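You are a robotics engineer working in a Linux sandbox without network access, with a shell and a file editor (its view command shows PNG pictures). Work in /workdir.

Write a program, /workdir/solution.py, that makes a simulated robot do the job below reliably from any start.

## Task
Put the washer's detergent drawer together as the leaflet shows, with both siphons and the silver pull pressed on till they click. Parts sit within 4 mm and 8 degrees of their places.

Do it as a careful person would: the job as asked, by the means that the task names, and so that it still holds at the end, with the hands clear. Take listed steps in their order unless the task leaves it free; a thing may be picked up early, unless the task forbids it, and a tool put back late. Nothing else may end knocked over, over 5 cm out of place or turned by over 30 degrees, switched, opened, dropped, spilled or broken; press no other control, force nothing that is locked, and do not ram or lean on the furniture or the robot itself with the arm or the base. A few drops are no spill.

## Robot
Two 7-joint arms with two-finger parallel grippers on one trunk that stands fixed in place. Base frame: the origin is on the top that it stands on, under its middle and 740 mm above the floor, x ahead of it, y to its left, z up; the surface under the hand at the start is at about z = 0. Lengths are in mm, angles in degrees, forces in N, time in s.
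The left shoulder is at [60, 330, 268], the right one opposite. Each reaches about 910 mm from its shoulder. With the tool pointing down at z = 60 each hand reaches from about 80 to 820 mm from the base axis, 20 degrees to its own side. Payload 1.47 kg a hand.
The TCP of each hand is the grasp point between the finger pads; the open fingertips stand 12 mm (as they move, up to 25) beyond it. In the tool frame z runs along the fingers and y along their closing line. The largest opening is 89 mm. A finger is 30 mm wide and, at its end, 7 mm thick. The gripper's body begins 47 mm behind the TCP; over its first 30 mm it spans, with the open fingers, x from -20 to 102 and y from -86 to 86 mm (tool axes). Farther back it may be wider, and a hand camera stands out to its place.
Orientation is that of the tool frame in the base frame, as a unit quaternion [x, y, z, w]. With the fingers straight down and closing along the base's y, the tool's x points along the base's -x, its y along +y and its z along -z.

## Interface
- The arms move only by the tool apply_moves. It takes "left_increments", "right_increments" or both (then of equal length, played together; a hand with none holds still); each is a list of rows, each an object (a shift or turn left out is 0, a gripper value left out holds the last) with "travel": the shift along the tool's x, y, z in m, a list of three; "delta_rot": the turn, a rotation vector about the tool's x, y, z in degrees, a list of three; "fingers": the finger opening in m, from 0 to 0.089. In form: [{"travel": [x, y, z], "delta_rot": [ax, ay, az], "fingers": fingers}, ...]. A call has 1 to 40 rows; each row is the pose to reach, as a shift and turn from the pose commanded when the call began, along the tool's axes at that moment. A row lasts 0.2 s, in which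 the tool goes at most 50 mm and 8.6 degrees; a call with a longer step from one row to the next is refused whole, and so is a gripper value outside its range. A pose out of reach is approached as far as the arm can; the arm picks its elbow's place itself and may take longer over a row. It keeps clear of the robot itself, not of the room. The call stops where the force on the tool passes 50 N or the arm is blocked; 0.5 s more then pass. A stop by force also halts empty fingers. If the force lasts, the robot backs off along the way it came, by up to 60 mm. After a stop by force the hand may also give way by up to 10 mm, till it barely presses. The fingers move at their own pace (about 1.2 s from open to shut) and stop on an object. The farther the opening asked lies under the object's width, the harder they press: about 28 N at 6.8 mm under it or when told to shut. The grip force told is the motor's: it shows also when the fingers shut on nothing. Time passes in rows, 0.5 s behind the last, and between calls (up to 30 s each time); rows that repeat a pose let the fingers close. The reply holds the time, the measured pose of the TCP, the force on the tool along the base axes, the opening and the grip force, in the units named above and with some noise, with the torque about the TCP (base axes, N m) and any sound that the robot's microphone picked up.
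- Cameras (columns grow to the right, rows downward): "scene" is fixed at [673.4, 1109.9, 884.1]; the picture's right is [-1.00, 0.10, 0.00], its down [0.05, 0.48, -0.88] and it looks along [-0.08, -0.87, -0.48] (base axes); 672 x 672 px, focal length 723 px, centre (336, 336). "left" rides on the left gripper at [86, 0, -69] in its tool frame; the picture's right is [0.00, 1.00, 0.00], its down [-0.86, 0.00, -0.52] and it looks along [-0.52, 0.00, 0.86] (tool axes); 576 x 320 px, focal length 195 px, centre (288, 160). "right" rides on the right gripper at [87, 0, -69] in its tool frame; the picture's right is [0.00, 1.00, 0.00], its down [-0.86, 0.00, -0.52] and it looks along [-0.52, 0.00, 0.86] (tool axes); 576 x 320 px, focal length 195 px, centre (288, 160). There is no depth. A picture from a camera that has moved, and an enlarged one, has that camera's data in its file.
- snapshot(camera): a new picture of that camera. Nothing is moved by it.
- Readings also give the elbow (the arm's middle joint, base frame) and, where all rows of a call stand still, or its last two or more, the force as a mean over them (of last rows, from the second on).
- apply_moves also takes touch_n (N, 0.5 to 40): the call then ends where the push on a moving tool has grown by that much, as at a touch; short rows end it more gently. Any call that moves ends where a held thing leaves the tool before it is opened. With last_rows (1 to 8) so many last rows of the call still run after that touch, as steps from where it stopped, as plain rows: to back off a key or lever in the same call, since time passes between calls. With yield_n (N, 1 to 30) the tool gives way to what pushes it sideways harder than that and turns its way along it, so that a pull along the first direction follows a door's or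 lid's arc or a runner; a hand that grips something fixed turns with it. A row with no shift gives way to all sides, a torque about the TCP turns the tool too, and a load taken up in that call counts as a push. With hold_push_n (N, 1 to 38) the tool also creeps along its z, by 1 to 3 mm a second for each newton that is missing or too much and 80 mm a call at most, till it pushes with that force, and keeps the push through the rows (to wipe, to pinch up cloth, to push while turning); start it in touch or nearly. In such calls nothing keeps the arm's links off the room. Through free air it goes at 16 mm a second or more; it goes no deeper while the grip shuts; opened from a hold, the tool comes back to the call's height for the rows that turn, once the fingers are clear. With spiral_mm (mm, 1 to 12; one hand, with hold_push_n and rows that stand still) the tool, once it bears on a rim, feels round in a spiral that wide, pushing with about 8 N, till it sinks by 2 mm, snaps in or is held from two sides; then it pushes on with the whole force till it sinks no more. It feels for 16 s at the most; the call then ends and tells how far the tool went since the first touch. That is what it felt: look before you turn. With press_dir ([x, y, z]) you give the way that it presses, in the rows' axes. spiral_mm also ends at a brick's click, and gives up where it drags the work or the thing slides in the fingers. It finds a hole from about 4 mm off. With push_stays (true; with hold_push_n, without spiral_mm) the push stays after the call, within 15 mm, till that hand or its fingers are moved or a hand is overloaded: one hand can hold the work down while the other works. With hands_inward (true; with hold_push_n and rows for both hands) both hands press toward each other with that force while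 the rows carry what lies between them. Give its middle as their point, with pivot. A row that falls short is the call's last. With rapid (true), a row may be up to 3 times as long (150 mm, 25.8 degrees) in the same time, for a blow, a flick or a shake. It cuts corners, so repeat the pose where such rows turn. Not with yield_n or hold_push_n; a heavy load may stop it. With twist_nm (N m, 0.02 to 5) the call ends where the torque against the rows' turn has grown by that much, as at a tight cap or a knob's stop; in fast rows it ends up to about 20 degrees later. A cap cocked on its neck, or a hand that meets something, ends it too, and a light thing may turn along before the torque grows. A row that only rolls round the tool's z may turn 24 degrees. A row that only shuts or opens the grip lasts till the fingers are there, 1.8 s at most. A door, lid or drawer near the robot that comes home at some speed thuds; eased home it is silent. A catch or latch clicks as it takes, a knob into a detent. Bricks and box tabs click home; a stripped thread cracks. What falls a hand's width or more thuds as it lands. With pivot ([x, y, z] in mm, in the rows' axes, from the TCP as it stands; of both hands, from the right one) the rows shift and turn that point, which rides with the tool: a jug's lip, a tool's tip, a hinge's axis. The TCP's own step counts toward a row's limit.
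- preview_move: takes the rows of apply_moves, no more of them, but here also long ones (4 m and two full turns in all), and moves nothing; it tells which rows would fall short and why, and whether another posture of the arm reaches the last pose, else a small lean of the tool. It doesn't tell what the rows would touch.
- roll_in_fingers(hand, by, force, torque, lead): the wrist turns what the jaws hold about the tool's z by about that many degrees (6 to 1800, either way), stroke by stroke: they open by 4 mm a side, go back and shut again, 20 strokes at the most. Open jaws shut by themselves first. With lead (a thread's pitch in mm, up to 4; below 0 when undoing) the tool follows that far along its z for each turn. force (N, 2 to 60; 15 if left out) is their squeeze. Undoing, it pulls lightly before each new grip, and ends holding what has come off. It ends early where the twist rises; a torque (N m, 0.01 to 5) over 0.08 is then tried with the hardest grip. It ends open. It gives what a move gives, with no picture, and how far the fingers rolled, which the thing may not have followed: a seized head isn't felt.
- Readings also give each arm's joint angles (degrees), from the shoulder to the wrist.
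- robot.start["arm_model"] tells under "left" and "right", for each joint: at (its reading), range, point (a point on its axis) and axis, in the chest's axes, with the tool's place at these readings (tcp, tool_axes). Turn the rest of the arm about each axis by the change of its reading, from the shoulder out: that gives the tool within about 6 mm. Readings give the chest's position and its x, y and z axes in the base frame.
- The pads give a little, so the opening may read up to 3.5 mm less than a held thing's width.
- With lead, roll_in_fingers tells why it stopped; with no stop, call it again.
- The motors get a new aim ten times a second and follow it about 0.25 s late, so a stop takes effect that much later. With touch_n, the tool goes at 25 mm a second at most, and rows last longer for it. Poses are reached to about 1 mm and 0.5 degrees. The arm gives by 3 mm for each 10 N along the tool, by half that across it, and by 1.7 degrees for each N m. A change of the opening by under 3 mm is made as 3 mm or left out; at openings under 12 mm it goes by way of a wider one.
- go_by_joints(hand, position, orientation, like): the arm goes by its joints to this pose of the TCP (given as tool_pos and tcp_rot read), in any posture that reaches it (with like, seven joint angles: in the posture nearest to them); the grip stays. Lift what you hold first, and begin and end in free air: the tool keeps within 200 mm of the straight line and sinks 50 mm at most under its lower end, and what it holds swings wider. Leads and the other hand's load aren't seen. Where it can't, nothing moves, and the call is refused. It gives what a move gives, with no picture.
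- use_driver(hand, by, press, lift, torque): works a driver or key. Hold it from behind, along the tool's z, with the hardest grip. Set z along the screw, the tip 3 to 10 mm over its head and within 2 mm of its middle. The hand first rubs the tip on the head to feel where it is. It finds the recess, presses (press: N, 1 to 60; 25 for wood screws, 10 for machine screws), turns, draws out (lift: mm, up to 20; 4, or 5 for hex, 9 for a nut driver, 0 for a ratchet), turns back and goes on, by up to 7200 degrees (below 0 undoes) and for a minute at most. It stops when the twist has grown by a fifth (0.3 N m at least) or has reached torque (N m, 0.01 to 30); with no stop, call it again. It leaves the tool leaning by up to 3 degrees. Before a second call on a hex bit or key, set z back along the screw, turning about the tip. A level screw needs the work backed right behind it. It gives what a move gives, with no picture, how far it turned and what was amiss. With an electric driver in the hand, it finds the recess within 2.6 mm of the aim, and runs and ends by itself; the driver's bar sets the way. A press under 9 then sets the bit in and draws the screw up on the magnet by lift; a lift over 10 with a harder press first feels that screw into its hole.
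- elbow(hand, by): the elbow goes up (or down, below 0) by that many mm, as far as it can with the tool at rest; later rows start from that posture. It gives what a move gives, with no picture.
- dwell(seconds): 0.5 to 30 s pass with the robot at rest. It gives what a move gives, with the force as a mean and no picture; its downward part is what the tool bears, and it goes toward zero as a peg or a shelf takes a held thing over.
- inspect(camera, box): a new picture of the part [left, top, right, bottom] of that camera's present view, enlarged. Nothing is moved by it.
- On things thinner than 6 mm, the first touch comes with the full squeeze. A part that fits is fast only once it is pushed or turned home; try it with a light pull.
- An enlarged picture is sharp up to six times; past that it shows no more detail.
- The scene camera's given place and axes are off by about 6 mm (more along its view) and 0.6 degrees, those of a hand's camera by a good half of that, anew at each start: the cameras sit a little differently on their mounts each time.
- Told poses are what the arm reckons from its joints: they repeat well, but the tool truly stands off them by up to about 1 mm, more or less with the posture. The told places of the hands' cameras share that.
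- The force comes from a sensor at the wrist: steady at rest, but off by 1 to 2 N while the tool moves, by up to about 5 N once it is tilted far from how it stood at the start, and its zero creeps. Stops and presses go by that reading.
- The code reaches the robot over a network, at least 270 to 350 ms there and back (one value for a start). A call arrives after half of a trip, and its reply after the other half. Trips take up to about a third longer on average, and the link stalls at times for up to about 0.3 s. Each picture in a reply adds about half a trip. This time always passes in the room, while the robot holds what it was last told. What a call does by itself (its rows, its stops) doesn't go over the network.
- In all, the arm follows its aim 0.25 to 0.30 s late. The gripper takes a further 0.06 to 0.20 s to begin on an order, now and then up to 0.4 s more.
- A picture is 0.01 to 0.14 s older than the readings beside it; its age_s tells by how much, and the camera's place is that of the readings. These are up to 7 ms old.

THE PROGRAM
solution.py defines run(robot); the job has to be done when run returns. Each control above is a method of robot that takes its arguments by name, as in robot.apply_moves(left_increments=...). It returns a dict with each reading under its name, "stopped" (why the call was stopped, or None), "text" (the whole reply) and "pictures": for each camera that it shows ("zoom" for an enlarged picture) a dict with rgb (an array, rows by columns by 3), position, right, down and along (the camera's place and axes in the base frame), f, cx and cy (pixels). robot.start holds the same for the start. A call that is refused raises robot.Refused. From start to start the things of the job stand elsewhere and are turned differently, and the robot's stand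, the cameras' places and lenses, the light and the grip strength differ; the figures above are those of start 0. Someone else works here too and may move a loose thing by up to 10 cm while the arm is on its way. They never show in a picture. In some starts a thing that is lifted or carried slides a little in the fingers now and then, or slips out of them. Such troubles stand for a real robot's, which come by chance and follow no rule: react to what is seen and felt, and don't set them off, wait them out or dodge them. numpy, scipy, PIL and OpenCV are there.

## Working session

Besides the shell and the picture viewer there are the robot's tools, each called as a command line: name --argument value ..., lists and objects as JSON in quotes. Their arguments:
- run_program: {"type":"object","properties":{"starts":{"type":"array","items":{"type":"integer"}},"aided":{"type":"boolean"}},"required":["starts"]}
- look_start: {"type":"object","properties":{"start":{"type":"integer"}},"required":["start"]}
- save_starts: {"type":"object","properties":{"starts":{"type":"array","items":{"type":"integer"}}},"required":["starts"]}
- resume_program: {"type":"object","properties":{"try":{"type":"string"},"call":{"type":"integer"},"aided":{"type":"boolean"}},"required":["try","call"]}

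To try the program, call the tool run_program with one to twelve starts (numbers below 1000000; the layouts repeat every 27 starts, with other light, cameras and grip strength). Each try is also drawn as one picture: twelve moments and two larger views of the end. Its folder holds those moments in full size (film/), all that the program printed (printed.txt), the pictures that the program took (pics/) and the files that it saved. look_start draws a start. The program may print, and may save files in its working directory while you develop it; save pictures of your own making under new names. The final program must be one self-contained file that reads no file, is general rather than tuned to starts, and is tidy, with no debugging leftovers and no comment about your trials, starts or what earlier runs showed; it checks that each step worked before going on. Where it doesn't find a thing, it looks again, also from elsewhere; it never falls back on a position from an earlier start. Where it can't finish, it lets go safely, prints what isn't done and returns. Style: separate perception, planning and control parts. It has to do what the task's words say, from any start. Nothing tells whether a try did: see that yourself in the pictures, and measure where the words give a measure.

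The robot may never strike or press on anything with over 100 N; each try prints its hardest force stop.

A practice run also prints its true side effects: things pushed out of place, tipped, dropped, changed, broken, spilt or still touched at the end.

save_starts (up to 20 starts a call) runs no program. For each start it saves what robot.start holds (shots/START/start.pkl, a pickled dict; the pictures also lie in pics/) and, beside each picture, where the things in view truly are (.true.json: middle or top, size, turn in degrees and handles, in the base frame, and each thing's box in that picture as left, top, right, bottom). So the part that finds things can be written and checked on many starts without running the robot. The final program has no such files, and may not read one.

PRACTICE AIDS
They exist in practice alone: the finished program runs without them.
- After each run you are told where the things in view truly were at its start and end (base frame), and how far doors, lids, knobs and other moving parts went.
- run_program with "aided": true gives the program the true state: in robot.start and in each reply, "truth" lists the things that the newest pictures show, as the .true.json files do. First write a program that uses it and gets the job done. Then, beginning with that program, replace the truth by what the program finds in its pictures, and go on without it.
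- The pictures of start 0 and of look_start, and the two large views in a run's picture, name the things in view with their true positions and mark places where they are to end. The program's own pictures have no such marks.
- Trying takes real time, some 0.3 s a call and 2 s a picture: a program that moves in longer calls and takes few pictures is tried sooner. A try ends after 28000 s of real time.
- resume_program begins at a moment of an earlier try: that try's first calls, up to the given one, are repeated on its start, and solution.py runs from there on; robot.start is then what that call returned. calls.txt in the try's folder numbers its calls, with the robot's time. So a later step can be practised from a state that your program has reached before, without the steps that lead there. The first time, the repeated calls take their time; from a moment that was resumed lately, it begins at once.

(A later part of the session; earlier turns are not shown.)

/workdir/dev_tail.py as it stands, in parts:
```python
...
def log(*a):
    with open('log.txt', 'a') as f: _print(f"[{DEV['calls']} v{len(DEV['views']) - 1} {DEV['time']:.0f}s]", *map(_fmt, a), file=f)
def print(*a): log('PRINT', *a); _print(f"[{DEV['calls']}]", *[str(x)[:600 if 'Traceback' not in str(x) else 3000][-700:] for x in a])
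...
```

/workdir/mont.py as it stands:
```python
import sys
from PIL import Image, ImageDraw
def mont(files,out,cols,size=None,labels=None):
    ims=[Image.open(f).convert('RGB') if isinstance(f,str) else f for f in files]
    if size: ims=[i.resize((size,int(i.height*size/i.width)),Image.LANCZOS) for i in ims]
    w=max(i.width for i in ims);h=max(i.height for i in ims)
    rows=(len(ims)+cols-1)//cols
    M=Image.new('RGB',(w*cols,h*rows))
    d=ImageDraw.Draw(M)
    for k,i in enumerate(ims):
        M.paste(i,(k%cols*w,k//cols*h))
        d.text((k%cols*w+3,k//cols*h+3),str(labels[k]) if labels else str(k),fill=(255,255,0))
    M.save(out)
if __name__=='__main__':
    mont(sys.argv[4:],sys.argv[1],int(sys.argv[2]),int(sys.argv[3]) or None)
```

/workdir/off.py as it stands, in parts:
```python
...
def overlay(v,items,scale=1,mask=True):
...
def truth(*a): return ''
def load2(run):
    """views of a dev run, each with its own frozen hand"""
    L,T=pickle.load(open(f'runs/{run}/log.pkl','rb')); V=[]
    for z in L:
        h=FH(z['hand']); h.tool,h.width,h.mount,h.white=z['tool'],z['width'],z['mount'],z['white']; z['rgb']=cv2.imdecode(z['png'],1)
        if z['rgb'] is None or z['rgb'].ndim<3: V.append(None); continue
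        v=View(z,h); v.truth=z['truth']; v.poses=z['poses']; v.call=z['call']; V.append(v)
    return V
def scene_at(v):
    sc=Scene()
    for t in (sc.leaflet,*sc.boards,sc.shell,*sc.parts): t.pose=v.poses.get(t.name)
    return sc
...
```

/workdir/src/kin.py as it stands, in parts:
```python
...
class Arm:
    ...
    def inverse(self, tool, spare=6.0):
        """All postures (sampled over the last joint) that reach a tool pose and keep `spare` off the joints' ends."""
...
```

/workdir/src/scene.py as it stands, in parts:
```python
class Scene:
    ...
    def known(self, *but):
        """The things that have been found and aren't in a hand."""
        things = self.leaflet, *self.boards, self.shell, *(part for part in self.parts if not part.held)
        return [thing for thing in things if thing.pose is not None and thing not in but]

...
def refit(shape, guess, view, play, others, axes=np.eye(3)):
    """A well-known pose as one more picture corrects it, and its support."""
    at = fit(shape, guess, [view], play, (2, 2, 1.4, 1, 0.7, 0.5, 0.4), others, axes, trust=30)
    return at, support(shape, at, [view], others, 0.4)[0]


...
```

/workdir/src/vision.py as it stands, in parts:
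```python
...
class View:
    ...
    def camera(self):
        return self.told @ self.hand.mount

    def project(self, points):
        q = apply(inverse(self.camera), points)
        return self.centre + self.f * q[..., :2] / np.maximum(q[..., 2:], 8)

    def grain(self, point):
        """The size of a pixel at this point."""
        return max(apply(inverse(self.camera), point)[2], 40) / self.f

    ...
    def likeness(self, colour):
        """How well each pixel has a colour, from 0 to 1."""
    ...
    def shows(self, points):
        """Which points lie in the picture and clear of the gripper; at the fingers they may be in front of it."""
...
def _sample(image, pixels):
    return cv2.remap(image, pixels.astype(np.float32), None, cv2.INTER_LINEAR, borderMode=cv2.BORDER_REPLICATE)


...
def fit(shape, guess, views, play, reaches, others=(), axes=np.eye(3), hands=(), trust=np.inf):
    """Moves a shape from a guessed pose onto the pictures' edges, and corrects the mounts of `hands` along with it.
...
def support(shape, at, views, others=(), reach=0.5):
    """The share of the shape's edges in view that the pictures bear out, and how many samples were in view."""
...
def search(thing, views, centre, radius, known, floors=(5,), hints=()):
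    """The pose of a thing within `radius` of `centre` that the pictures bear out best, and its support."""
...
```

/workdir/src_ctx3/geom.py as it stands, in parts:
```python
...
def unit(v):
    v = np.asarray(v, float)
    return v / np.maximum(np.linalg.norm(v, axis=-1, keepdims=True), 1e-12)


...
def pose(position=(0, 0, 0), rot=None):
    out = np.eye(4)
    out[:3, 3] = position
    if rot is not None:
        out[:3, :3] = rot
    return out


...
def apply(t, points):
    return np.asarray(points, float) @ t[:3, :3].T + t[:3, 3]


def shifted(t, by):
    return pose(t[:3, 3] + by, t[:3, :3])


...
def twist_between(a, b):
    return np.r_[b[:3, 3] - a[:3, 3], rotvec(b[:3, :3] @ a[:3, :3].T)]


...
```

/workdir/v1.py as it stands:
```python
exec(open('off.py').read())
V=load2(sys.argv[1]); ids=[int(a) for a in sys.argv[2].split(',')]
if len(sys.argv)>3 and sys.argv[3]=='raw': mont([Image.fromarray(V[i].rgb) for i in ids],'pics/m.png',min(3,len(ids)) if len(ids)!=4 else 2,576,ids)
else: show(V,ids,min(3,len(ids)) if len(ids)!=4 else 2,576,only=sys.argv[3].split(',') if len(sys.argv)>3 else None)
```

```bash
cd /workdir; grep -v -E "recheck" runs/017_start17/log.txt | awk -F'[][ ]' '$2>=255 && $2<=345' | cut -c1-210
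```

```text
[256 v96 507s] settled 4 [0.38 0.23 0.54]
[257 v97 507s] held 0.70 4.00 [-0.19 -0.56 0.05 -0.25 -0.31 -0.45] |T d=[ 0.9 0.1 -0.8] tilt 0/1 dyaw 0.4
[258 v98 507s] glance shell 0.76 [-0. 0.81 -0.44 0.01 0.01 0.05] |T d=[ 0.5 0.2 -0.3] tilt 0/0 dyaw -0.4
[264 v98 520s] settled 5 [0.39 0.44 0.05]
[265 v98 523s] lead 30.39 False [-0.3 -0.2 -0.2] [ -0.47 -0.1 -30.39 -0. 0.02 -0.31]
[266 v98 530s] in -0.51 False [-0.8 -0.5 2.3] [-0.36 -0.88 0.51 -0.17 0.01 -0.31]
[269 v99 534s] glance shell 0.82 [ 0.23 0.21 -0.09 0.01 0.01 0.05] |T d=[ 0.7 0.4 -0.4] tilt 0/0 dyaw -0.3
[270 v100 534s] glance teal flap 0.75 [-0.05 0.02 0.1 -0.01 0.85 0.53] |T d=[ 1.1 -0.6 -0.5] tilt 1/0 dyaw 0.2
[270 v100 534s] CHECK teal flap True [0.35 0.10 1.01]
[270 v100 534s] CHECKPOINT dark sieve real 711s
[278 v104 544s] find dark sieve 25 0.87 [2.47 2.47 2.40 2.40] |T d=[ 1.3 0.1 -1.6] tilt 1/0 dyaw 0.1
[279 v105 544s] plan right to seat cost 2.5 grip 0.1 w4 pick tilt 1 camup False open 20 c1.1 | place tilt 0 open 20 drop 0 c1.3
[283 v106 551s] glance dark sieve 0.79 [ 0.31 0.17 0.17 0.1 0.32 -0.31] |T d=[ 1.7 0.2 -1.4] tilt 1/0 dyaw -0.2
[283 v106 551s] settled 0 [0.48 0.43 0.45]
[284 v106 554s] down [ 0.29 -0.38 -0.47 0.03 -0.2 -0.06]
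[285 v106 556s] shut 4.00 [-1.2 -0.2 0.3]
[287 v107 558s] held 0.59 4.00 [-4.86 -0.75 4.5 -0.13 -8.39 -0.88] |T d=[ 0.9 5. -5.4] tilt 9/0 dyaw 0.8
[290 v108 563s] held 0.71 4.00 [-0.34 -0.03 -0.03 -0.08 0.04 0.07] |T d=[ 0.9 4.8 -6.6] tilt 0/8 dyaw 0.6
[291 v109 563s] glance shell 0.82 [ 0.01 0.01 -0.3 0. 0.02 0. ] |T d=[ 0.8 0.4 -0.7] tilt 0/0 dyaw -0.3
[293 v109 569s] settled 2 [0.21 0.22 0.11]
[294 v110 569s] held 0.76 4.00 [-0.23 -0.07 -0.02 -0.29 0.06 0.1 ] |T d=[ 1.2 4.6 -6.9] tilt 0/9 dyaw 0.5
[295 v111 569s] glance shell 0.79 [ 0.13 0.13 -0.41 -0.01 0.04 0.01] |T d=[ 0.9 0.5 -0.8] tilt 0/0 dyaw -0.3
[296 v111 572s] settled 1 [0.17 0.06 0.31]
[297 v111 575s] lead 30.26 False [-0.2 0. 0.4] [ -0.08 0.13 -30.26 0.1 -0.09 0.16]
[298 v111 578s] in 26.16 True [-0.4 0.1 1.3] [ -0.29 -0.08 -26.16 0.26 -0.08 0.16]
[301 v112 581s] glance shell 0.78 [-0.4 0.09 -0.11 -0. 0.02 -0.01] |T d=[ 0.5 0.6 -0.9] tilt 0/0 dyaw -0.4
[302 v113 581s] glance dark sieve 0.73 [ 0.13 0.09 0.86 -0.06 -0.37 0.75] |T d=[0.7 5.2 7.7] tilt 0/50 dyaw 1.4
[302 v113 581s] CHECK dark sieve False [0.11 26.82 0.84]
[312 v117 594s] find dark sieve 25 0.62 [1.65 1.62 1.43 1.41] |T d=[ 3.2 4.1 -18.8] tilt 10/50 dyaw -0.7
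[322 v122 613s] find shell 130 0.61 [2.09 2.03 1.24 1.19] |T d=[ 0.4 -0.3 0.2] tilt 0/0 dyaw -0.6
[327 v123 626s] PRINT The dark sieve: something is in the way.
[335 v127 636s] find dark sieve 25 0.66 [1.58 1.32 1.26 1.26] |T d=[36.5 -3.1 -3. ] tilt 112/44 dyaw 88.9
[336 v128 636s] PRINT The dark sieve: it can't be taken hold of.
[343 v132 649s] find dark sieve 25 0.68 [1.63 1.52 1.39 1.36] |T d=[36.2 -3.6 -1.7] tilt 116/44 dyaw 89.4
[344 v133 649s] PRINT The dark sieve: it can't be taken hold of.
```

```bash
cd /workdir; grep -v -E "recheck" runs/017_start25/log.txt | awk -F'[][ ]' '$2>=282 && $2<=345' | cut -c1-210
```

```text
[282 v113 569s] glance shell 0.83 [-0.37 -0.26 -0.01 -0. -0.01 0.05] |T d=[-0.3 -0. -0.9] tilt 0/0 dyaw -0.4
[288 v113 582s] settled 5 [0.46 1.39 0.18]
[289 v113 585s] lead 30.42 False [0. 0.5 0.1] [ -0. -0.75 -30.42 -0.22 0.09 0.37]
[290 v113 591s] in 0.01 False [-0.5 0.5 1.7] [-0.23 -0.85 -0.01 -0.22 0.21 0.37]
[293 v114 595s] glance shell 0.80 [-0.21 0.13 -0.02 -0.01 -0. 0.02] |T d=[-0.5 0.1 -0.9] tilt 0/0 dyaw -0.4
[294 v115 595s] glance orange flap 0.80 [ 0.08 0.12 0.12 -0.41 -0.12 -0.54] |T d=[-0.7 -0. -1. ] tilt 0/0 dyaw 0.0
[294 v115 595s] CHECK orange flap True [0.31 0.12 0.69]
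[294 v115 595s] CHECKPOINT teal flap real 785s
[303 v119 607s] find teal flap 25 0.86 [2.78 2.78 2.77 2.77] |T d=[ 0.6 0.3 -1. ] tilt 0/0 dyaw 0.3
[304 v120 607s] plan right to seat cost 3.2 grip 0.0 w4 pick tilt 0 camup True open 20 c1.2 | place tilt 0 open 20 drop 0 c2.0
[308 v121 615s] glance teal flap 0.88 [ 0.51 0.2 0.03 0.24 0. -0.16] |T d=[ 1.1 0.3 -1. ] tilt 0/0 dyaw 0.1
[308 v121 615s] settled 0 [0.72 0.66 0.52]
[309 v121 618s] down [ 0.32 -0.62 -0.23 -0.4 0.03 -0.2 ]
[310 v121 620s] shut 4.00 [-0.6 0.2 0.3]
[312 v122 622s] held 0.77 4.00 [ 3.4 -0.71 -4.37 -0.39 8.17 0.13] |T d=[ 0.4 -2.8 3.6] tilt 8/0 dyaw 0.2
[315 v123 628s] held 0.72 4.00 [0.22 0.55 0.27 0.31 0.36 0.07] |T d=[3. 0.6 3. ] tilt 1/8 dyaw -0.5
[316 v124 628s] glance shell 0.86 [1.27 0.6 0.27 0. 0.01 0.1 ] |T d=[ 0.8 0.7 -0.6] tilt 0/0 dyaw -0.3
[320 v124 637s] settled 4 [0.08 0.39 0.26]
[321 v125 637s] held 0.78 4.00 [-0.14 0.27 0.3 0.3 -0.03 0.26] |T d=[3.2 1. 3.1] tilt 0/8 dyaw -0.8
[322 v126 637s] glance shell 0.87 [1.21 0.77 0.21 0.01 0.01 0.12] |T d=[ 0.7 0.9 -0.7] tilt 0/0 dyaw -0.3
[324 v126 642s] settled 2 [0.16 0.2 0.21]
[325 v126 645s] lead 35.76 True [-0.5 0.4 0.8] [ 0.05 -0.09 -35.76 0.03 -0.13 -0. ]
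[326 v126 662s] SPIRAL 34.46 None [ -0.66 -0.97 -34.46 -0.28 0.11 -2.74]
[326 v126 662s] PRINT The teal flap: it doesn't find its way in.
[336 v130 678s] find shell 130 0.73 [2.57 1.93 1.60 1.48] |T d=[-0.3 -0.1 -0.4] tilt 0/0 dyaw 0.3
[338 v132 678s] held 0.77 4.00 [-0.29 0.06 -0.08 0.33 0.4 -0.11] |T d=[ 1.8 -1.6 4.4] tilt 9/1 dyaw -0.1
[341 v133 690s] held 0.70 4.00 [-0.51 0.57 -0.36 0.35 -0.2 0.45] |T d=[-2.9 -0.1 3.8] tilt 0/9 dyaw -0.3
[342 v134 690s] glance shell 0.86 [ 1.45 0.04 -0.01 -0.01 0. 0.15] |T d=[ 1.2 -0. -0.4] tilt 0/0 dyaw 0.5
[344 v134 696s] settled 2 [0.19 0.12 0.12]
[345 v135 696s] held 0.68 4.00 [-0.41 0.51 -0.34 0.48 -0.21 0.31] |T d=[-3.6 0.2 3.3] tilt 0/9 dyaw -0.2
```

```bash
cd /workdir; python3 - <<'E'
import re,glob,collections
D=collections.defaultdict(list)
for f in sorted(glob.glob('runs/017_start*/log.txt')):
    part=None; drop=0; n=f.split('start')[1].split('/')[0]
    for l in open(f):
        if m:=re.search(r'CHECKPOINT (.*) real',l): part=m.group(1)
        if m:=re.search(r'drop (\d+)',l): drop=int(m.group(1))
        if m:=re.search(r'\] (in|lead|SPIRAL) ([-\d.]+) (\w+)',l):
            if m.group(1)!='lead' or m.group(3)=='True': D[part].append(f"{n}:{m.group(1)[0]}{float(m.group(2)):.1f}{'!' if m.group(3)=='True' else ''}"+(f'/{drop}' if drop else ''))
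for k,v in D.items(): print(k,' '.join(v))
E
python v1.py 017_start25 122,123,125 teal
```

```text
pink siphon 0:i7.2/8 13:l25.4!/4 13:S0.7/4 17:i3.4/4 2:i6.5/8 20:i2.5/4 25:i14.1/16 6:i6.6/8 9:i6.5/8
blue siphon 0:i2.9/4 13:i11.5/12 17:i15.0/16 2:i6.6/8 20:i6.8/8 25:i10.9/12 6:i2.8/4 9:i22.0!/4 9:S-3.7/4
release catch 0:i0.6 13:i1.6! 17:i-0.7 2:i14.8/16 20:i0.2 25:i0.2 6:i3.6/4 9:i-0.2
orange flap 0:i-0.1 13:i-0.2 17:i0.6 2:i-0.1 20:i0.9! 25:i0.0 6:i0.0 9:i-0.2
teal flap 0:i-0.1 13:i26.5! 17:i-0.5 2:i-0.9 20:i-0.8 25:l35.8! 25:S34.5 25:l35.6! 25:S26.4 25:i0.1
dark sieve 0:i0.3 13:i1.0! 17:i26.2! 2:i-0.6 20:i-0.0 25:i-0.3
slotted cover 0:i0.0 13:i0.1 2:i-0.2 20:l1.9! 25:i-1.0
gel cup 0:i1.1 13:i-0.4 2:i0.6 20:i4.0! 25:i1.5!
front panel 0:i0.7! 2:i0.0 20:i-0.1 25:i0.7
silver pull 0:i10.2! 13:i1.6 2:i1.4 25:i2.4!
```

View /workdir/pics/m.png

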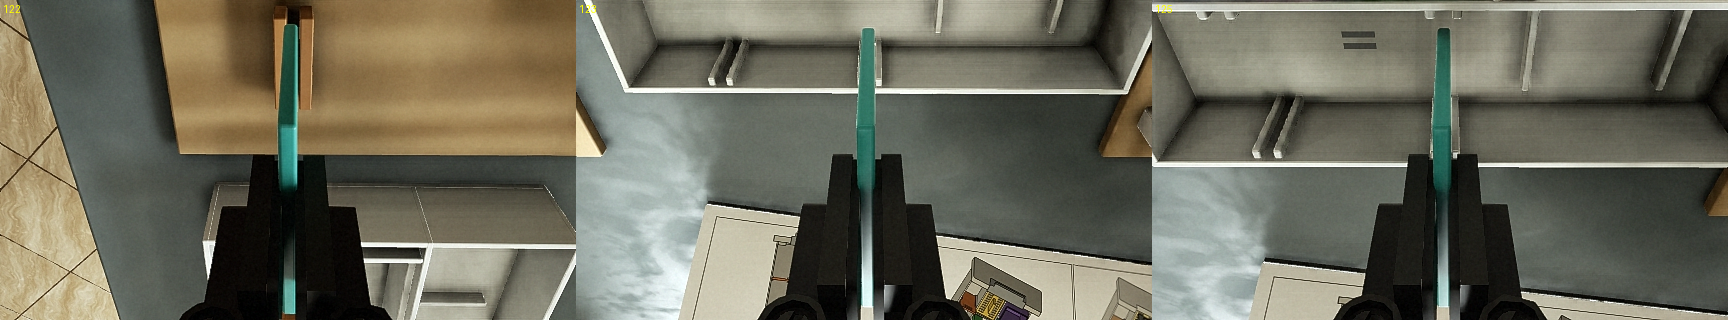

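```bash
cd /workdir; export OMP_NUM_THREADS=1 OPENBLAS_NUM_THREADS=1; cat > t18.py <<'E'
exec(open('off.py').read())
ims=[]
for run,i,name in (('017_start25',122,'teal flap'),('017_start17',107,'dark sieve'),('017_start13',124,'teal flap')):
    V=load2(run); v=V[i]; sc=scene_at(v); part=[p for p in sc.parts if p.name==name][0]
    g=V[i-1]; p0=g.poses[name]
    # pose at glance; tool at grasp = v.tool lowered by 45
    guess=shifted(p0,45*Z); part.pose=guess; part.held=True; v.loads=[replace(part)]
    others=sc.known()
    print(run,'guess support',support(part.shape,guess,[v],others,0.4),'f',v.f)
    for play in ((1,0.3,1,0.5,1.5,0.5),(1,1,1,0.5,1.5,0.5),(0.5,1,3,1,0.7,1)):
        at,sh=refit(part.shape,guess,v,play,others,v.tool[:3,:3]); print(play,round(sh,2),twist_between(inverse(v.tool)@guess@pose(part.shape.middle),inverse(v.tool)@at@pose(part.shape.middle)))
    ims.append(overlay(v,[(part.shape,at)],2,mask=False).crop((400,0,760,640)))
mont(ims,'pics/m.png',3,420)
E
python t18.py
```

```text
017_start25 guess support (np.float64(0.372580463295552), np.float64(90.0)) f 466.6
(1, 0.3, 1, 0.5, 1.5, 0.5) 0.61 [ 0.04 -0.47 -0.3  -0.04 -0.42 -0.5 ]
(1, 1, 1, 0.5, 1.5, 0.5) 0.8 [ 0.13 -1.1  -0.35 -0.33 -0.47  0.16]
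(0.5, 1, 3, 1, 0.7, 1) 0.8 [ 0.05 -1.03 -0.45 -0.55 -0.05  0.04]
017_start17 guess support (np.float64(0.2814408115996814), np.float64(87.0)) f 484.7
(1, 0.3, 1, 0.5, 1.5, 0.5) 0.36 [-0.28 -0.45 -0.3  -0.24  0.08 -0.55]
(1, 1, 1, 0.5, 1.5, 0.5) 0.74 [-0.3  -1.38 -0.14 -0.54  0.2  -0.03]
(0.5, 1, 3, 1, 0.7, 1) 0.76 [-0.06 -1.34 -0.72 -0.54 -0.02  0.1 ]Traceback (most recent call last):
  File "/workdir/t18.py", line 5, in <module>
    g=V[i-1]; p0=g.poses[name]
                 ~~~~~~~^^^^^^
KeyError: 'teal flap'
```

View /workdir/pics/m.png

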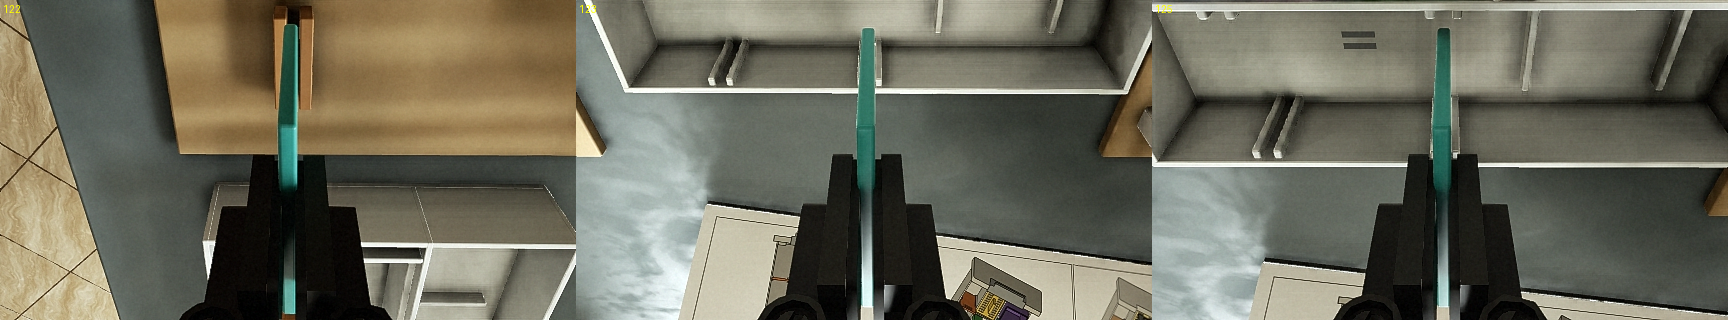

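```bash
cd /workdir; grep -v -E "recheck|settled" runs/017_start13/log.txt | awk -F'[][ ]' '$2>=296 && $2<=425' | cut -c1-190; python v1.py 017_start13 110,114,118,124,129,135 teal
```

```text
[298 v107 591s] find teal flap 25 0.83 [2.72 2.72 2.72 2.72] |T d=[-0. 1.2 0.7] tilt 1/0 dyaw 0.4
[299 v108 591s] plan right to seat cost 3.2 grip 0.1 w4 pick tilt 8 camup False open 20 c1.5 | place tilt 8 open 20 drop 0 c1.4
[303 v109 598s] glance teal flap 0.78 [-0.29 -0.11 -0.02 0.17 0.01 0.33] |T d=[-0.3 1. 0.7] tilt 1/0 dyaw 0.7
[304 v109 602s] down [ 0.17 0.34 -0.1 -0.04 0.03 -0.22]
[305 v109 604s] shut 3.80 [0.4 0. 0.6]
[307 v110 606s] held 0.24 0.00 [ 0.16 0.09 0.04 -0.15 0.05 0.1 ] |T d=[-4.3 43.4 45.7] tilt 1/4 dyaw 1.8
[307 v110 606s] PRINT The teal flap: it is no longer in the fingers.
[308 v110 608s] STOPPED apply_moves stopped in row 1 (right hand): the held thing left the tool; the commanded pose is now the measured one
[308 v110 608s] PRINT The teal flap: the lift was stopped in row 1 (right hand): the held thing left the tool; the commanded pose is now the measured one.
[317 v114 618s] find teal flap 25 0.53 [1.78 1.36 1.30 1.20] |T d=[-1.8 18.7 0.6] tilt 4/4 dyaw -0.4
[321 v116 626s] find teal flap 170 0.65 [2.15 2.12 1.60 1.53] |T d=[0.6 1.1 0.7] tilt 4/4 dyaw 0.4
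[329 v120 636s] find teal flap 25 0.84 [2.70 2.70 2.11 2.11] |T d=[0.5 1.4 0.7] tilt 4/4 dyaw 0.2
[330 v121 636s] plan right to seat cost 3.3 grip 0.4 w4 pick tilt 4 camup False open 20 c1.4 | place tilt 0 open 20 drop 0 c1.4
[334 v122 644s] glance teal flap 0.78 [-0.96 -0.04 0.03 -0. 0.57 0.32] |T d=[-0.1 1.4 0.7] tilt 3/4 dyaw 0.5
[336 v122 649s] down [ 0.7 0.05 0.13 0.24 -0.12 0.1 ]
[337 v122 651s] shut 3.80 [0.6 0.2 0.3]
[339 v123 653s] held 0.71 3.80 [0.04 0.24 0.41 0.24 0.21 0.23] |T d=[0.1 2.1 0.4] tilt 4/4 dyaw 0.2
[342 v124 657s] held 0.78 3.80 [-3.77 0.56 9.76 0.47 2.28 0.69] |T d=[ 0.5 5.3 -7.7] tilt 2/1 dyaw -1.0
[343 v125 657s] glance shell 0.74 [ 0.06 1.6 0.37 0.01 -0.02 0.33] |T d=[-0.2 1.8 1.3] tilt 0/0 dyaw 0.2
[346 v126 663s] held 0.79 3.80 [ 0.05 -0.11 0.11 -0.22 0.01 0.1 ] |T d=[ 0.4 6. -8. ] tilt 0/1 dyaw -1.0
[347 v127 663s] glance shell 0.70 [ 0.27 1.3 0.44 0.01 -0.03 0.38] |T d=[0. 1.5 1.4] tilt 0/0 dyaw 0.3
[352 v127 675s] lead 30.11 False [-0.3 -0.3 0.2] [ 0.06 0.03 -30.11 0. -0.09 0.25]
[353 v127 677s] in 26.51 True [-0.6 -0.4 1.2] [ -0.44 0.13 -26.51 0. -0.09 0.25]
[356 v128 681s] glance shell 0.73 [-0.1 0.08 0.04 0. -0.01 0.03] |T d=[-0.1 1.6 1.4] tilt 0/0 dyaw 0.3
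[357 v129 681s] glance teal flap 0.69 [-0.64 -0.04 -0.05 0.04 -0.29 0.16] |T d=[-0.6 2.5 23.7] tilt 0/90 dyaw 89.5
[357 v129 681s] CHECK teal flap False [0.80 26.55 0.33]
[367 v133 693s] find teal flap 25 0.67 [2.22 2.18 1.38 1.30] |T d=[-0.3 6.1 5.5] tilt 1/90 dyaw 90.0
[368 v134 693s] MOVED dark sieve 0.23 85.00 |T d=[ 1.3 8.5 -1.7] tilt 1/0 dyaw 0.6
[375 v138 702s] find dark sieve 25 0.88 [2.58 2.28 1.68 1.60] |T d=[0. 1.7 0.6] tilt 0/0 dyaw -0.0
[376 v139 702s] MOVED front panel 0.28 265.00 |T d=[1.7 1.7 1.7] tilt 0/0 dyaw 0.0
[383 v143 713s] find front panel 25 0.74 [2.19 2.19 2.19 2.19] |T d=[0.4 1.1 1.4] tilt 0/0 dyaw 0.4
[384 v144 713s] MOVED silver pull 0.26 155.00 |T d=[2.1 2.2 1. ] tilt 3/0 dyaw -0.1
[391 v148 723s] find silver pull 25 0.82 [2.52 2.47 2.37 2.25] |T d=[-0.2 1.6 1.8] tilt 3/0 dyaw 0.2
[399 v153 735s] find shell 130 0.71 [2.34 2.27 1.49 1.26] |T d=[-0.2 2.1 1.4] tilt 0/0 dyaw 0.2
[403 v155 743s] glance teal flap 0.70 [ 0.19 0.01 1.02 -0.07 -0.43 0.01] |T d=[-0.4 6.2 6.5] tilt 2/90 dyaw 90.0
[405 v155 748s] touch 7.81 [-0.2 -0.3 1. ]
[406 v155 750s] press 7.61 [-0.2 -1.3 4.1]
[407 v155 752s] press 7.41 [-0.4 -0.9 7. ]
[408 v155 753s] press 7.31 [-0.5 -2. 10. ]
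[409 v155 754s] press 7.61 [-0.3 -1.3 11.6]
[410 v155 755s] press 7.21 [-0.2 -1.6 13. ]
[412 v156 757s] glance shell 0.73 [-0.27 -0.18 0.08 0. -0. 0.07] |T d=[-0.5 1.9 1.4] tilt 0/0 dyaw 0.3
[413 v157 757s] glance teal flap 0.59 [-0.2 0.01 0.08 -0.01 0.76 -0.47] |T d=[-0.6 2.7 -2.8] tilt 1/90 dyaw 89.6
[413 v157 757s] CHECK teal flap True [0.39 0.08 0.57]
[413 v157 757s] CHECKPOINT dark sieve real 934s
[421 v161 769s] find dark sieve 25 0.84 [2.51 2.51 2.51 2.28] |T d=[0.2 1.6 0.8] tilt 0/0 dyaw 0.2
[422 v162 769s] plan right to seat cost 2.6 grip 0.0 w4 pick tilt 0 camup False open 20 c1.1 | place tilt 0 open 20 drop 0 c1.4
```

View /workdir/pics/m.png

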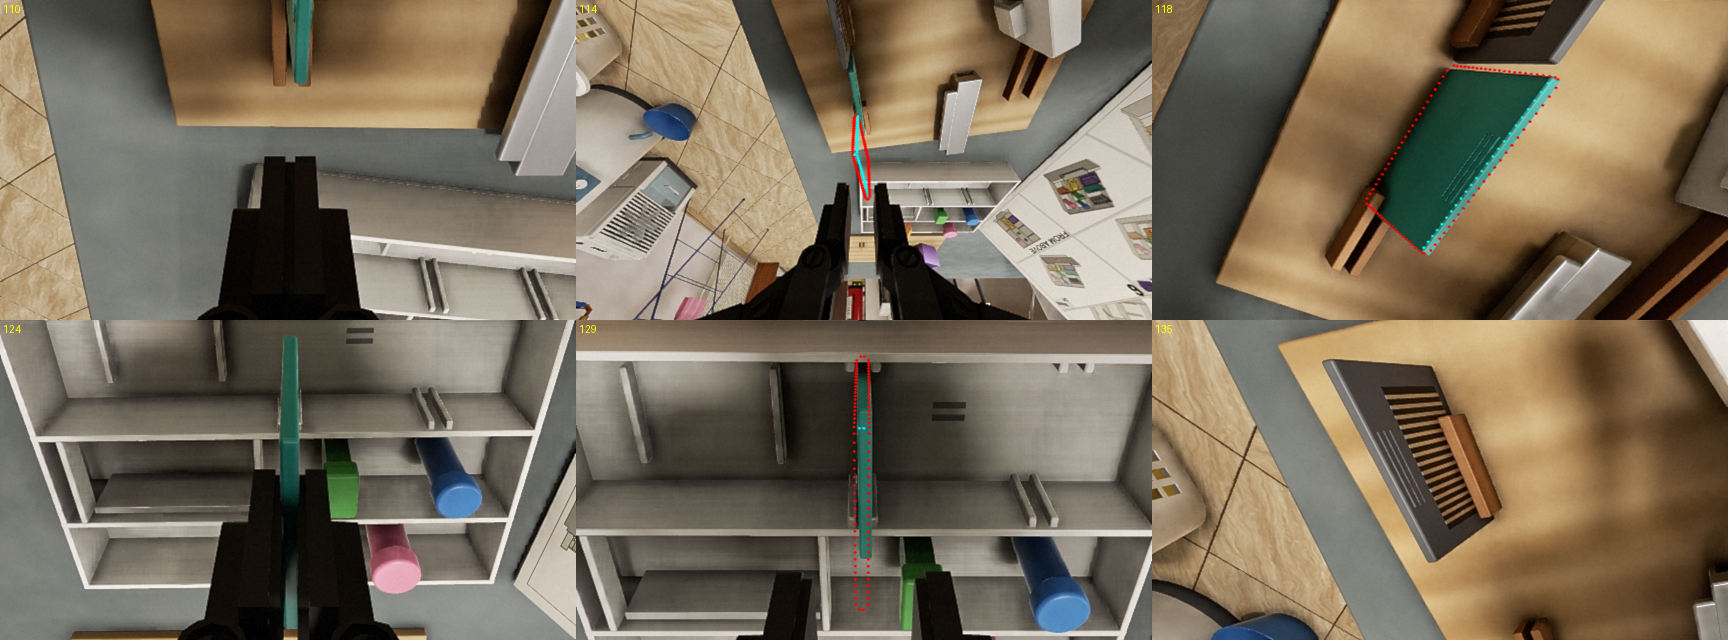

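```bash
cd /workdir; for n in 6 25; do awk -F'[][ ]' '$2<=90' runs/017_start$n/log.txt | grep -E "find|boards" | cut -c1-150 | head -32; echo; done; echo; cat runs/017_start*/log.txt | grep -E "MOVED" | python3 -c "
import sys,re,numpy as np
from collections import Counter
c=Counter()
for l in sys.stdin:
    m=re.search(r'MOVED (.*?) ([\d.]+) ([\d.]+) \|T d=\[(.*?)\]',l)
    if m: d=np.linalg.norm([float(x) for x in m.group(4).split()]); c[m.group(1),'real' if d>6 else 'false']+=1
print(sorted(c.items()))"
```

```text
[19 v9 36s] find insert board 550 0.43 [1.79 1.68 1.61 1.60] |T d=[ 2.4 -6.3 -0.4] tilt 0/0 dyaw 0.2
[19 v9 36s] find panel board 550 0.49 [1.95 1.72 1.39 1.30] |T d=[ 1.5 -5.6 0.2] tilt 0/0 dyaw 0.0
[19 v9 36s] find shell 550 0.41 [1.84 1.40 1.20 1.16] |T d=[-1.7 -2.6 -0.6] tilt 0/0 dyaw 0.1
[19 v9 36s] find leaflet 550 0.49 [1.51 1.24 1.21 1.17] |T d=[ 0.8 -3.1 -0.9] tilt 0/0 dyaw -0.8
[49 v23 112s] boards [[0.46 0.53] [0.44 0.37]]
[49 v23 112s] find leaflet 30 0.65 [1.83 1.81 1.42 0.61] |T d=[ 3.2 -0.1 -1.1] tilt 0/0 dyaw 0.3
[49 v23 112s] find pink siphon 240 0.57 [1.95 1.94 1.64 1.62] |T d=[ 0.5 0.3 -0.3] tilt 88/87 dyaw -0.7
[49 v23 112s] find blue siphon 240 0.57 [1.90 1.89 1.53 1.52] |T d=[ 0.4 -0.5 -1. ] tilt 87/87 dyaw -0.6
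[49 v23 112s] find release catch 240 0.55 [1.60 1.59 1.27 1.24] |T d=[ 0.4 -0.3 -0.5] tilt 2/0 dyaw -0.7
[49 v23 112s] find orange flap 240 0.53 [1.83 1.83 1.32 1.29] |T d=[ 1.3 -0.6 -0.3] tilt 1/0 dyaw 2.2
[49 v23 112s] find teal flap 240 0.49 [2.13 2.12 1.38 1.37] |T d=[ 0.8 0.3 -0.2] tilt 1/0 dyaw 0.7
[49 v23 112s] find teal flap 550 0.49 [2.12 2.12 2.12 2.12] |T d=[ 0.8 0.3 -0.2] tilt 1/0 dyaw 0.7
[49 v23 112s] find dark sieve 240 0.32 [1.01 0.98 0.94 0.75] |T d=[-150.5 -83.2 -25.9] tilt 91/0 dyaw -89.8
[49 v23 112s] find dark sieve 550 0.61 [1.56 1.51 1.44 1.36] |T d=[-685. 324. -23.4] tilt 114/0 dyaw 8.7
[49 v23 112s] find slotted cover 240 0.53 [1.92 1.49 1.29 1.28] |T d=[ 0.4 -0.7 -1.5] tilt 16/17 dyaw 2.2
[49 v23 112s] find gel cup 240 0.58 [2.27 2.27 2.18 2.12] |T d=[ 1. -1. 0.2] tilt 2/0 dyaw -0.3
[49 v23 112s] find front panel 240 0.60 [1.83 1.57 1.56 0.95] |T d=[ 1. 0.2 -1.2] tilt 1/0 dyaw -0.6
[49 v23 112s] find silver pull 240 0.47 [1.66 1.56 1.28 1.26] |T d=[-0.4 -0.8 -2.2] tilt 87/90 dyaw -0.3
[49 v23 112s] find silver pull 550 0.46 [1.65 1.64 1.61 1.48] |T d=[-0.6 -0.8 -2.2] tilt 87/90 dyaw -0.2
[57 v27 152s] find teal flap 25 0.75 [2.55 2.55 2.54 2.53] |T d=[-0.2 0.1 -1.6] tilt 1/0 dyaw 0.6
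[65 v32 162s] find silver pull 25 0.67 [2.17 2.16 2.10 2.09] |T d=[-0.5 -0.9 0.9] tilt 88/90 dyaw -0.5
[75 v37 176s] find pink siphon 25 0.81 [2.53 2.53 2.52 2.52] |T d=[ 0.3 -0.2 -0.8] tilt 88/87 dyaw 0.3

[19 v9 36s] find insert board 550 0.47 [1.82 1.72 1.49 1.45] |T d=[-0.3 -3.4 -0.3] tilt 0/0 dyaw 0.2
[19 v9 36s] find panel board 550 0.45 [1.80 1.67 1.26 1.22] |T d=[ 2.1 -3.3 0.2] tilt 0/0 dyaw 0.2
[19 v9 36s] find shell 550 0.41 [1.88 1.47 1.29 1.26] |T d=[-2.4 -3.3 -0. ] tilt 0/0 dyaw -0.5
[19 v9 36s] find leaflet 550 0.51 [1.53 1.00 0.99 0.97] |T d=[-1.3 -2. -0.7] tilt 0/0 dyaw -0.4
[49 v23 115s] boards [[0.63 0.55] [0.44 0.43]]
[49 v23 115s] find leaflet 30 0.81 [2.22 2.22 1.50 0.65] |T d=[ 0.4 0.3 -0.6] tilt 0/0 dyaw 0.6
[49 v23 115s] find pink siphon 240 0.67 [2.24 2.17 1.93 1.92] |T d=[-0.8 1. -0.6] tilt 103/103 dyaw 5.6
[49 v23 115s] find blue siphon 240 0.57 [1.81 1.81 1.42 1.36] |T d=[-0.6 -0.7 -0.1] tilt 87/87 dyaw 0.2
[49 v23 115s] find release catch 240 0.70 [2.43 2.42 1.71 1.64] |T d=[-0.6 -0.3 -0.3] tilt 0/0 dyaw 1.2
[49 v23 115s] find orange flap 240 0.59 [1.87 1.86 1.13 1.13] |T d=[-0.3 -0.6 -0.5] tilt 0/0 dyaw 1.6
[49 v23 115s] find teal flap 240 0.67 [2.47 2.46 1.82 1.79] |T d=[ 0.5 0.3 -1. ] tilt 0/0 dyaw 0.1
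[49 v23 115s] find dark sieve 240 0.45 [1.47 1.46 1.45 1.43] |T d=[-159.7 49.6 4.2] tilt 1/0 dyaw 0.0
[49 v23 115s] find dark sieve 550 0.69 [1.71 1.59 1.56 1.55] |T d=[203.2 -65.3 -27.8] tilt 79/0 dyaw 55.0
[49 v23 115s] find slotted cover 240 0.57 [1.77 1.24 1.01 0.96] |T d=[-0.4 -0.6 0. ] tilt 0/0 dyaw 0.2
[49 v23 115s] find gel cup 240 0.63 [2.47 2.46 2.26 2.22] |T d=[-0.1 0.3 0.5] tilt 1/0 dyaw 0.3
[49 v23 115s] find front panel 240 0.64 [2.36 2.36 2.10 2.09] |T d=[ 1.2 0.2 -0.1] tilt 0/0 dyaw -0.0
[49 v23 115s] find silver pull 240 0.56 [1.78 1.57 1.42 1.36] |T d=[ 0.8 -0.4 -0.9] tilt 3/0 dyaw 0.6
[56 v27 154s] find pink siphon 25 0.85 [2.69 2.68 2.03 1.73] |T d=[-1.2 0.4 -0.9] tilt 103/103 dyaw 4.0
[70 v33 191s] find pink siphon 25 0.28 [0.92 0.91 0.83 0.83] |T d=[-8.4 16.1 -1.7] tilt 83/87 dyaw 0.6
[74 v35 202s] find pink siphon 170 0.68 [2.08 2.08 2.07 1.88] |T d=[-1.2 0.5 -1.1] tilt 87/87 dyaw 0.2
[81 v39 213s] find pink siphon 25 0.82 [2.65 2.65 2.64 2.64] |T d=[-0.9 0.4 -0.9] tilt 87/87 dyaw 0.4
[90 v44 230s] find dark sieve 25 0.45 [1.14 1.14 1.13 1.12] |T d=[200.1 -49.5 33.3] tilt 6/0 dyaw 44.0


[(('dark sieve', 'false'), 5), (('dark sieve', 'real'), 3), (('front panel', 'false'), 1), (('gel cup', 'real'), 1), (('leaflet', 'false'), 2), (('leaflet', 'real'), 14), (('panel board', 'false'), 6), (('release catch', 'false'), 2), (('shell', 'false'), 1), (('silver pull', 'false'), 14), (('slotted cover', 'real'), 3), (('teal flap', 'false'), 1)]
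```

```bash
cd /workdir; export OMP_NUM_THREADS=1 OPENBLAS_NUM_THREADS=1; cat > t19.py <<'E'
exec(open('off.py').read())
ims=[]
for run in ('017_start6','017_start25'):
    V=load2(run); n=0
    for v in V[10:24]:
        c=np.array(V[23].truth['dark sieve']['centre'])
        if v.shows(c[None])[0] and np.linalg.norm(v.camera[:3,3]-c)<380 and n<4:
            n+=1; v.hand.white=[w for w in V[24:] if w.hand.name==v.hand.name][0].hand.white
            x,y=v.project(c).astype(int); box=(x-60,y-45,x+60,y+45)
            ims.append(Image.fromarray(v.rgb).crop(box).resize((360,270),Image.BICUBIC)); ims.append(Image.fromarray((v.likeness('dark')*255).astype(np.uint8)).convert('RGB').crop(box).resize((360,270)))
mont(ims,'pics/m.png',4,360)
E
python t19.py
```

```text
(no output)
```

View /workdir/pics/m.png

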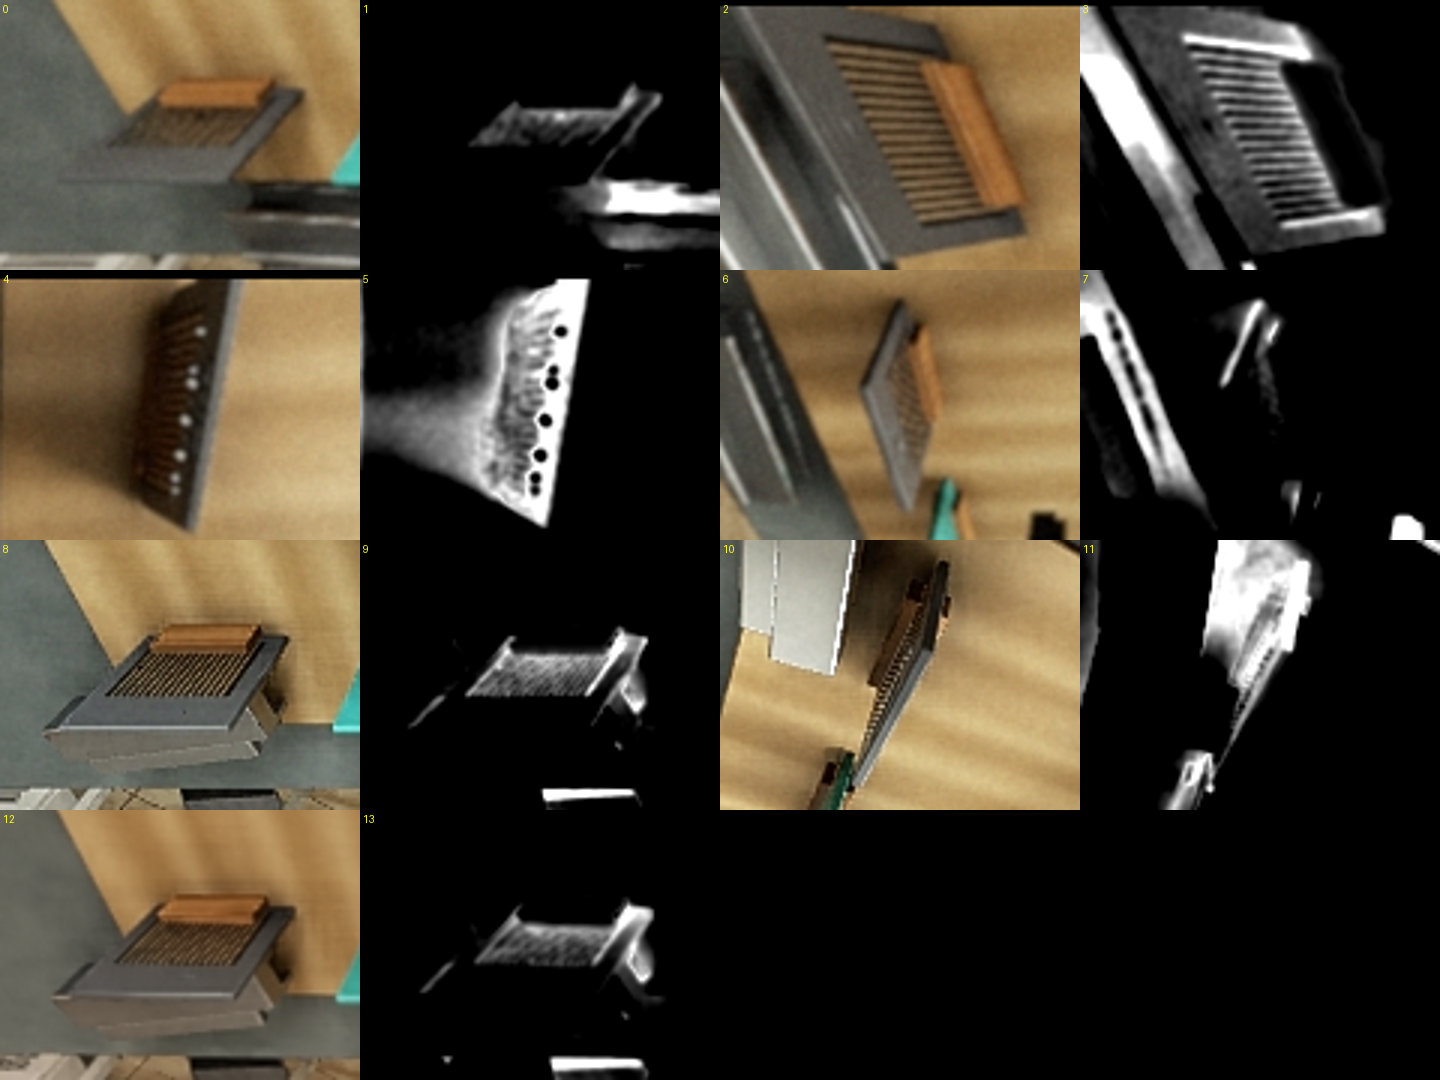

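```bash
cd /workdir; export OMP_NUM_THREADS=1 OPENBLAS_NUM_THREADS=1; cat > t20.py <<'E'
exec(open('off.py').read())
ims=[]; lab=[]
for run in ('017_start13','017_start25','017_start0','017_start6'):
    V=load2(run)
    for name in ('orange flap','teal flap','dark sieve'):
        best=None
        for i,v in enumerate(V[:-5]):
            if v is None or v.f<400 or name not in v.poses or name not in V[i+4].poses: continue
            sc=scene_at(V[i+4]); p=[t for t in sc.parts if t.name==name][0]
            if np.abs(v.project(p.middle)-v.centre).max()>120 or np.linalg.norm(p.middle-v.truth[name]['centre'])>4: continue
            d=v.camera[:3,3]-p.middle; q=abs(unit(d)@p.pose[:3,1])/v.grain(p.middle)
            if best is None or q>best[0]: best=q,v,p
        if not best: continue
        q,v,p=best; at=fit(p.shape,p.pose,[v],(1,1,1,1,1,1),(1,0.7,0.5)); s=np.sign(apply(inverse(at),v.camera[:3,3])[1])
        xs,zs=np.meshgrid(np.arange(-35,35,0.2),np.arange(58,-4,-0.2))
        px=v.project(apply(at,np.dstack([xs,0*xs+s*1.9,zs])))
        im=_sample(v.rgb,px)
        for z in range(0,60,10): cv2.line(im,(0,int((58-z)*5)),(12,int((58-z)*5)),(255,0,0),1)
        for x in range(-30,31,10): cv2.line(im,(int((x+35)*5),0),(int((x+35)*5),12),(255,0,0),1)
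        ims.append(Image.fromarray(im)); lab.append(f'{run[9:]} {q:.1f}')
mont(ims,'pics/m.png',3,525,lab)
E
python t20.py
```

```text
(no output)
```

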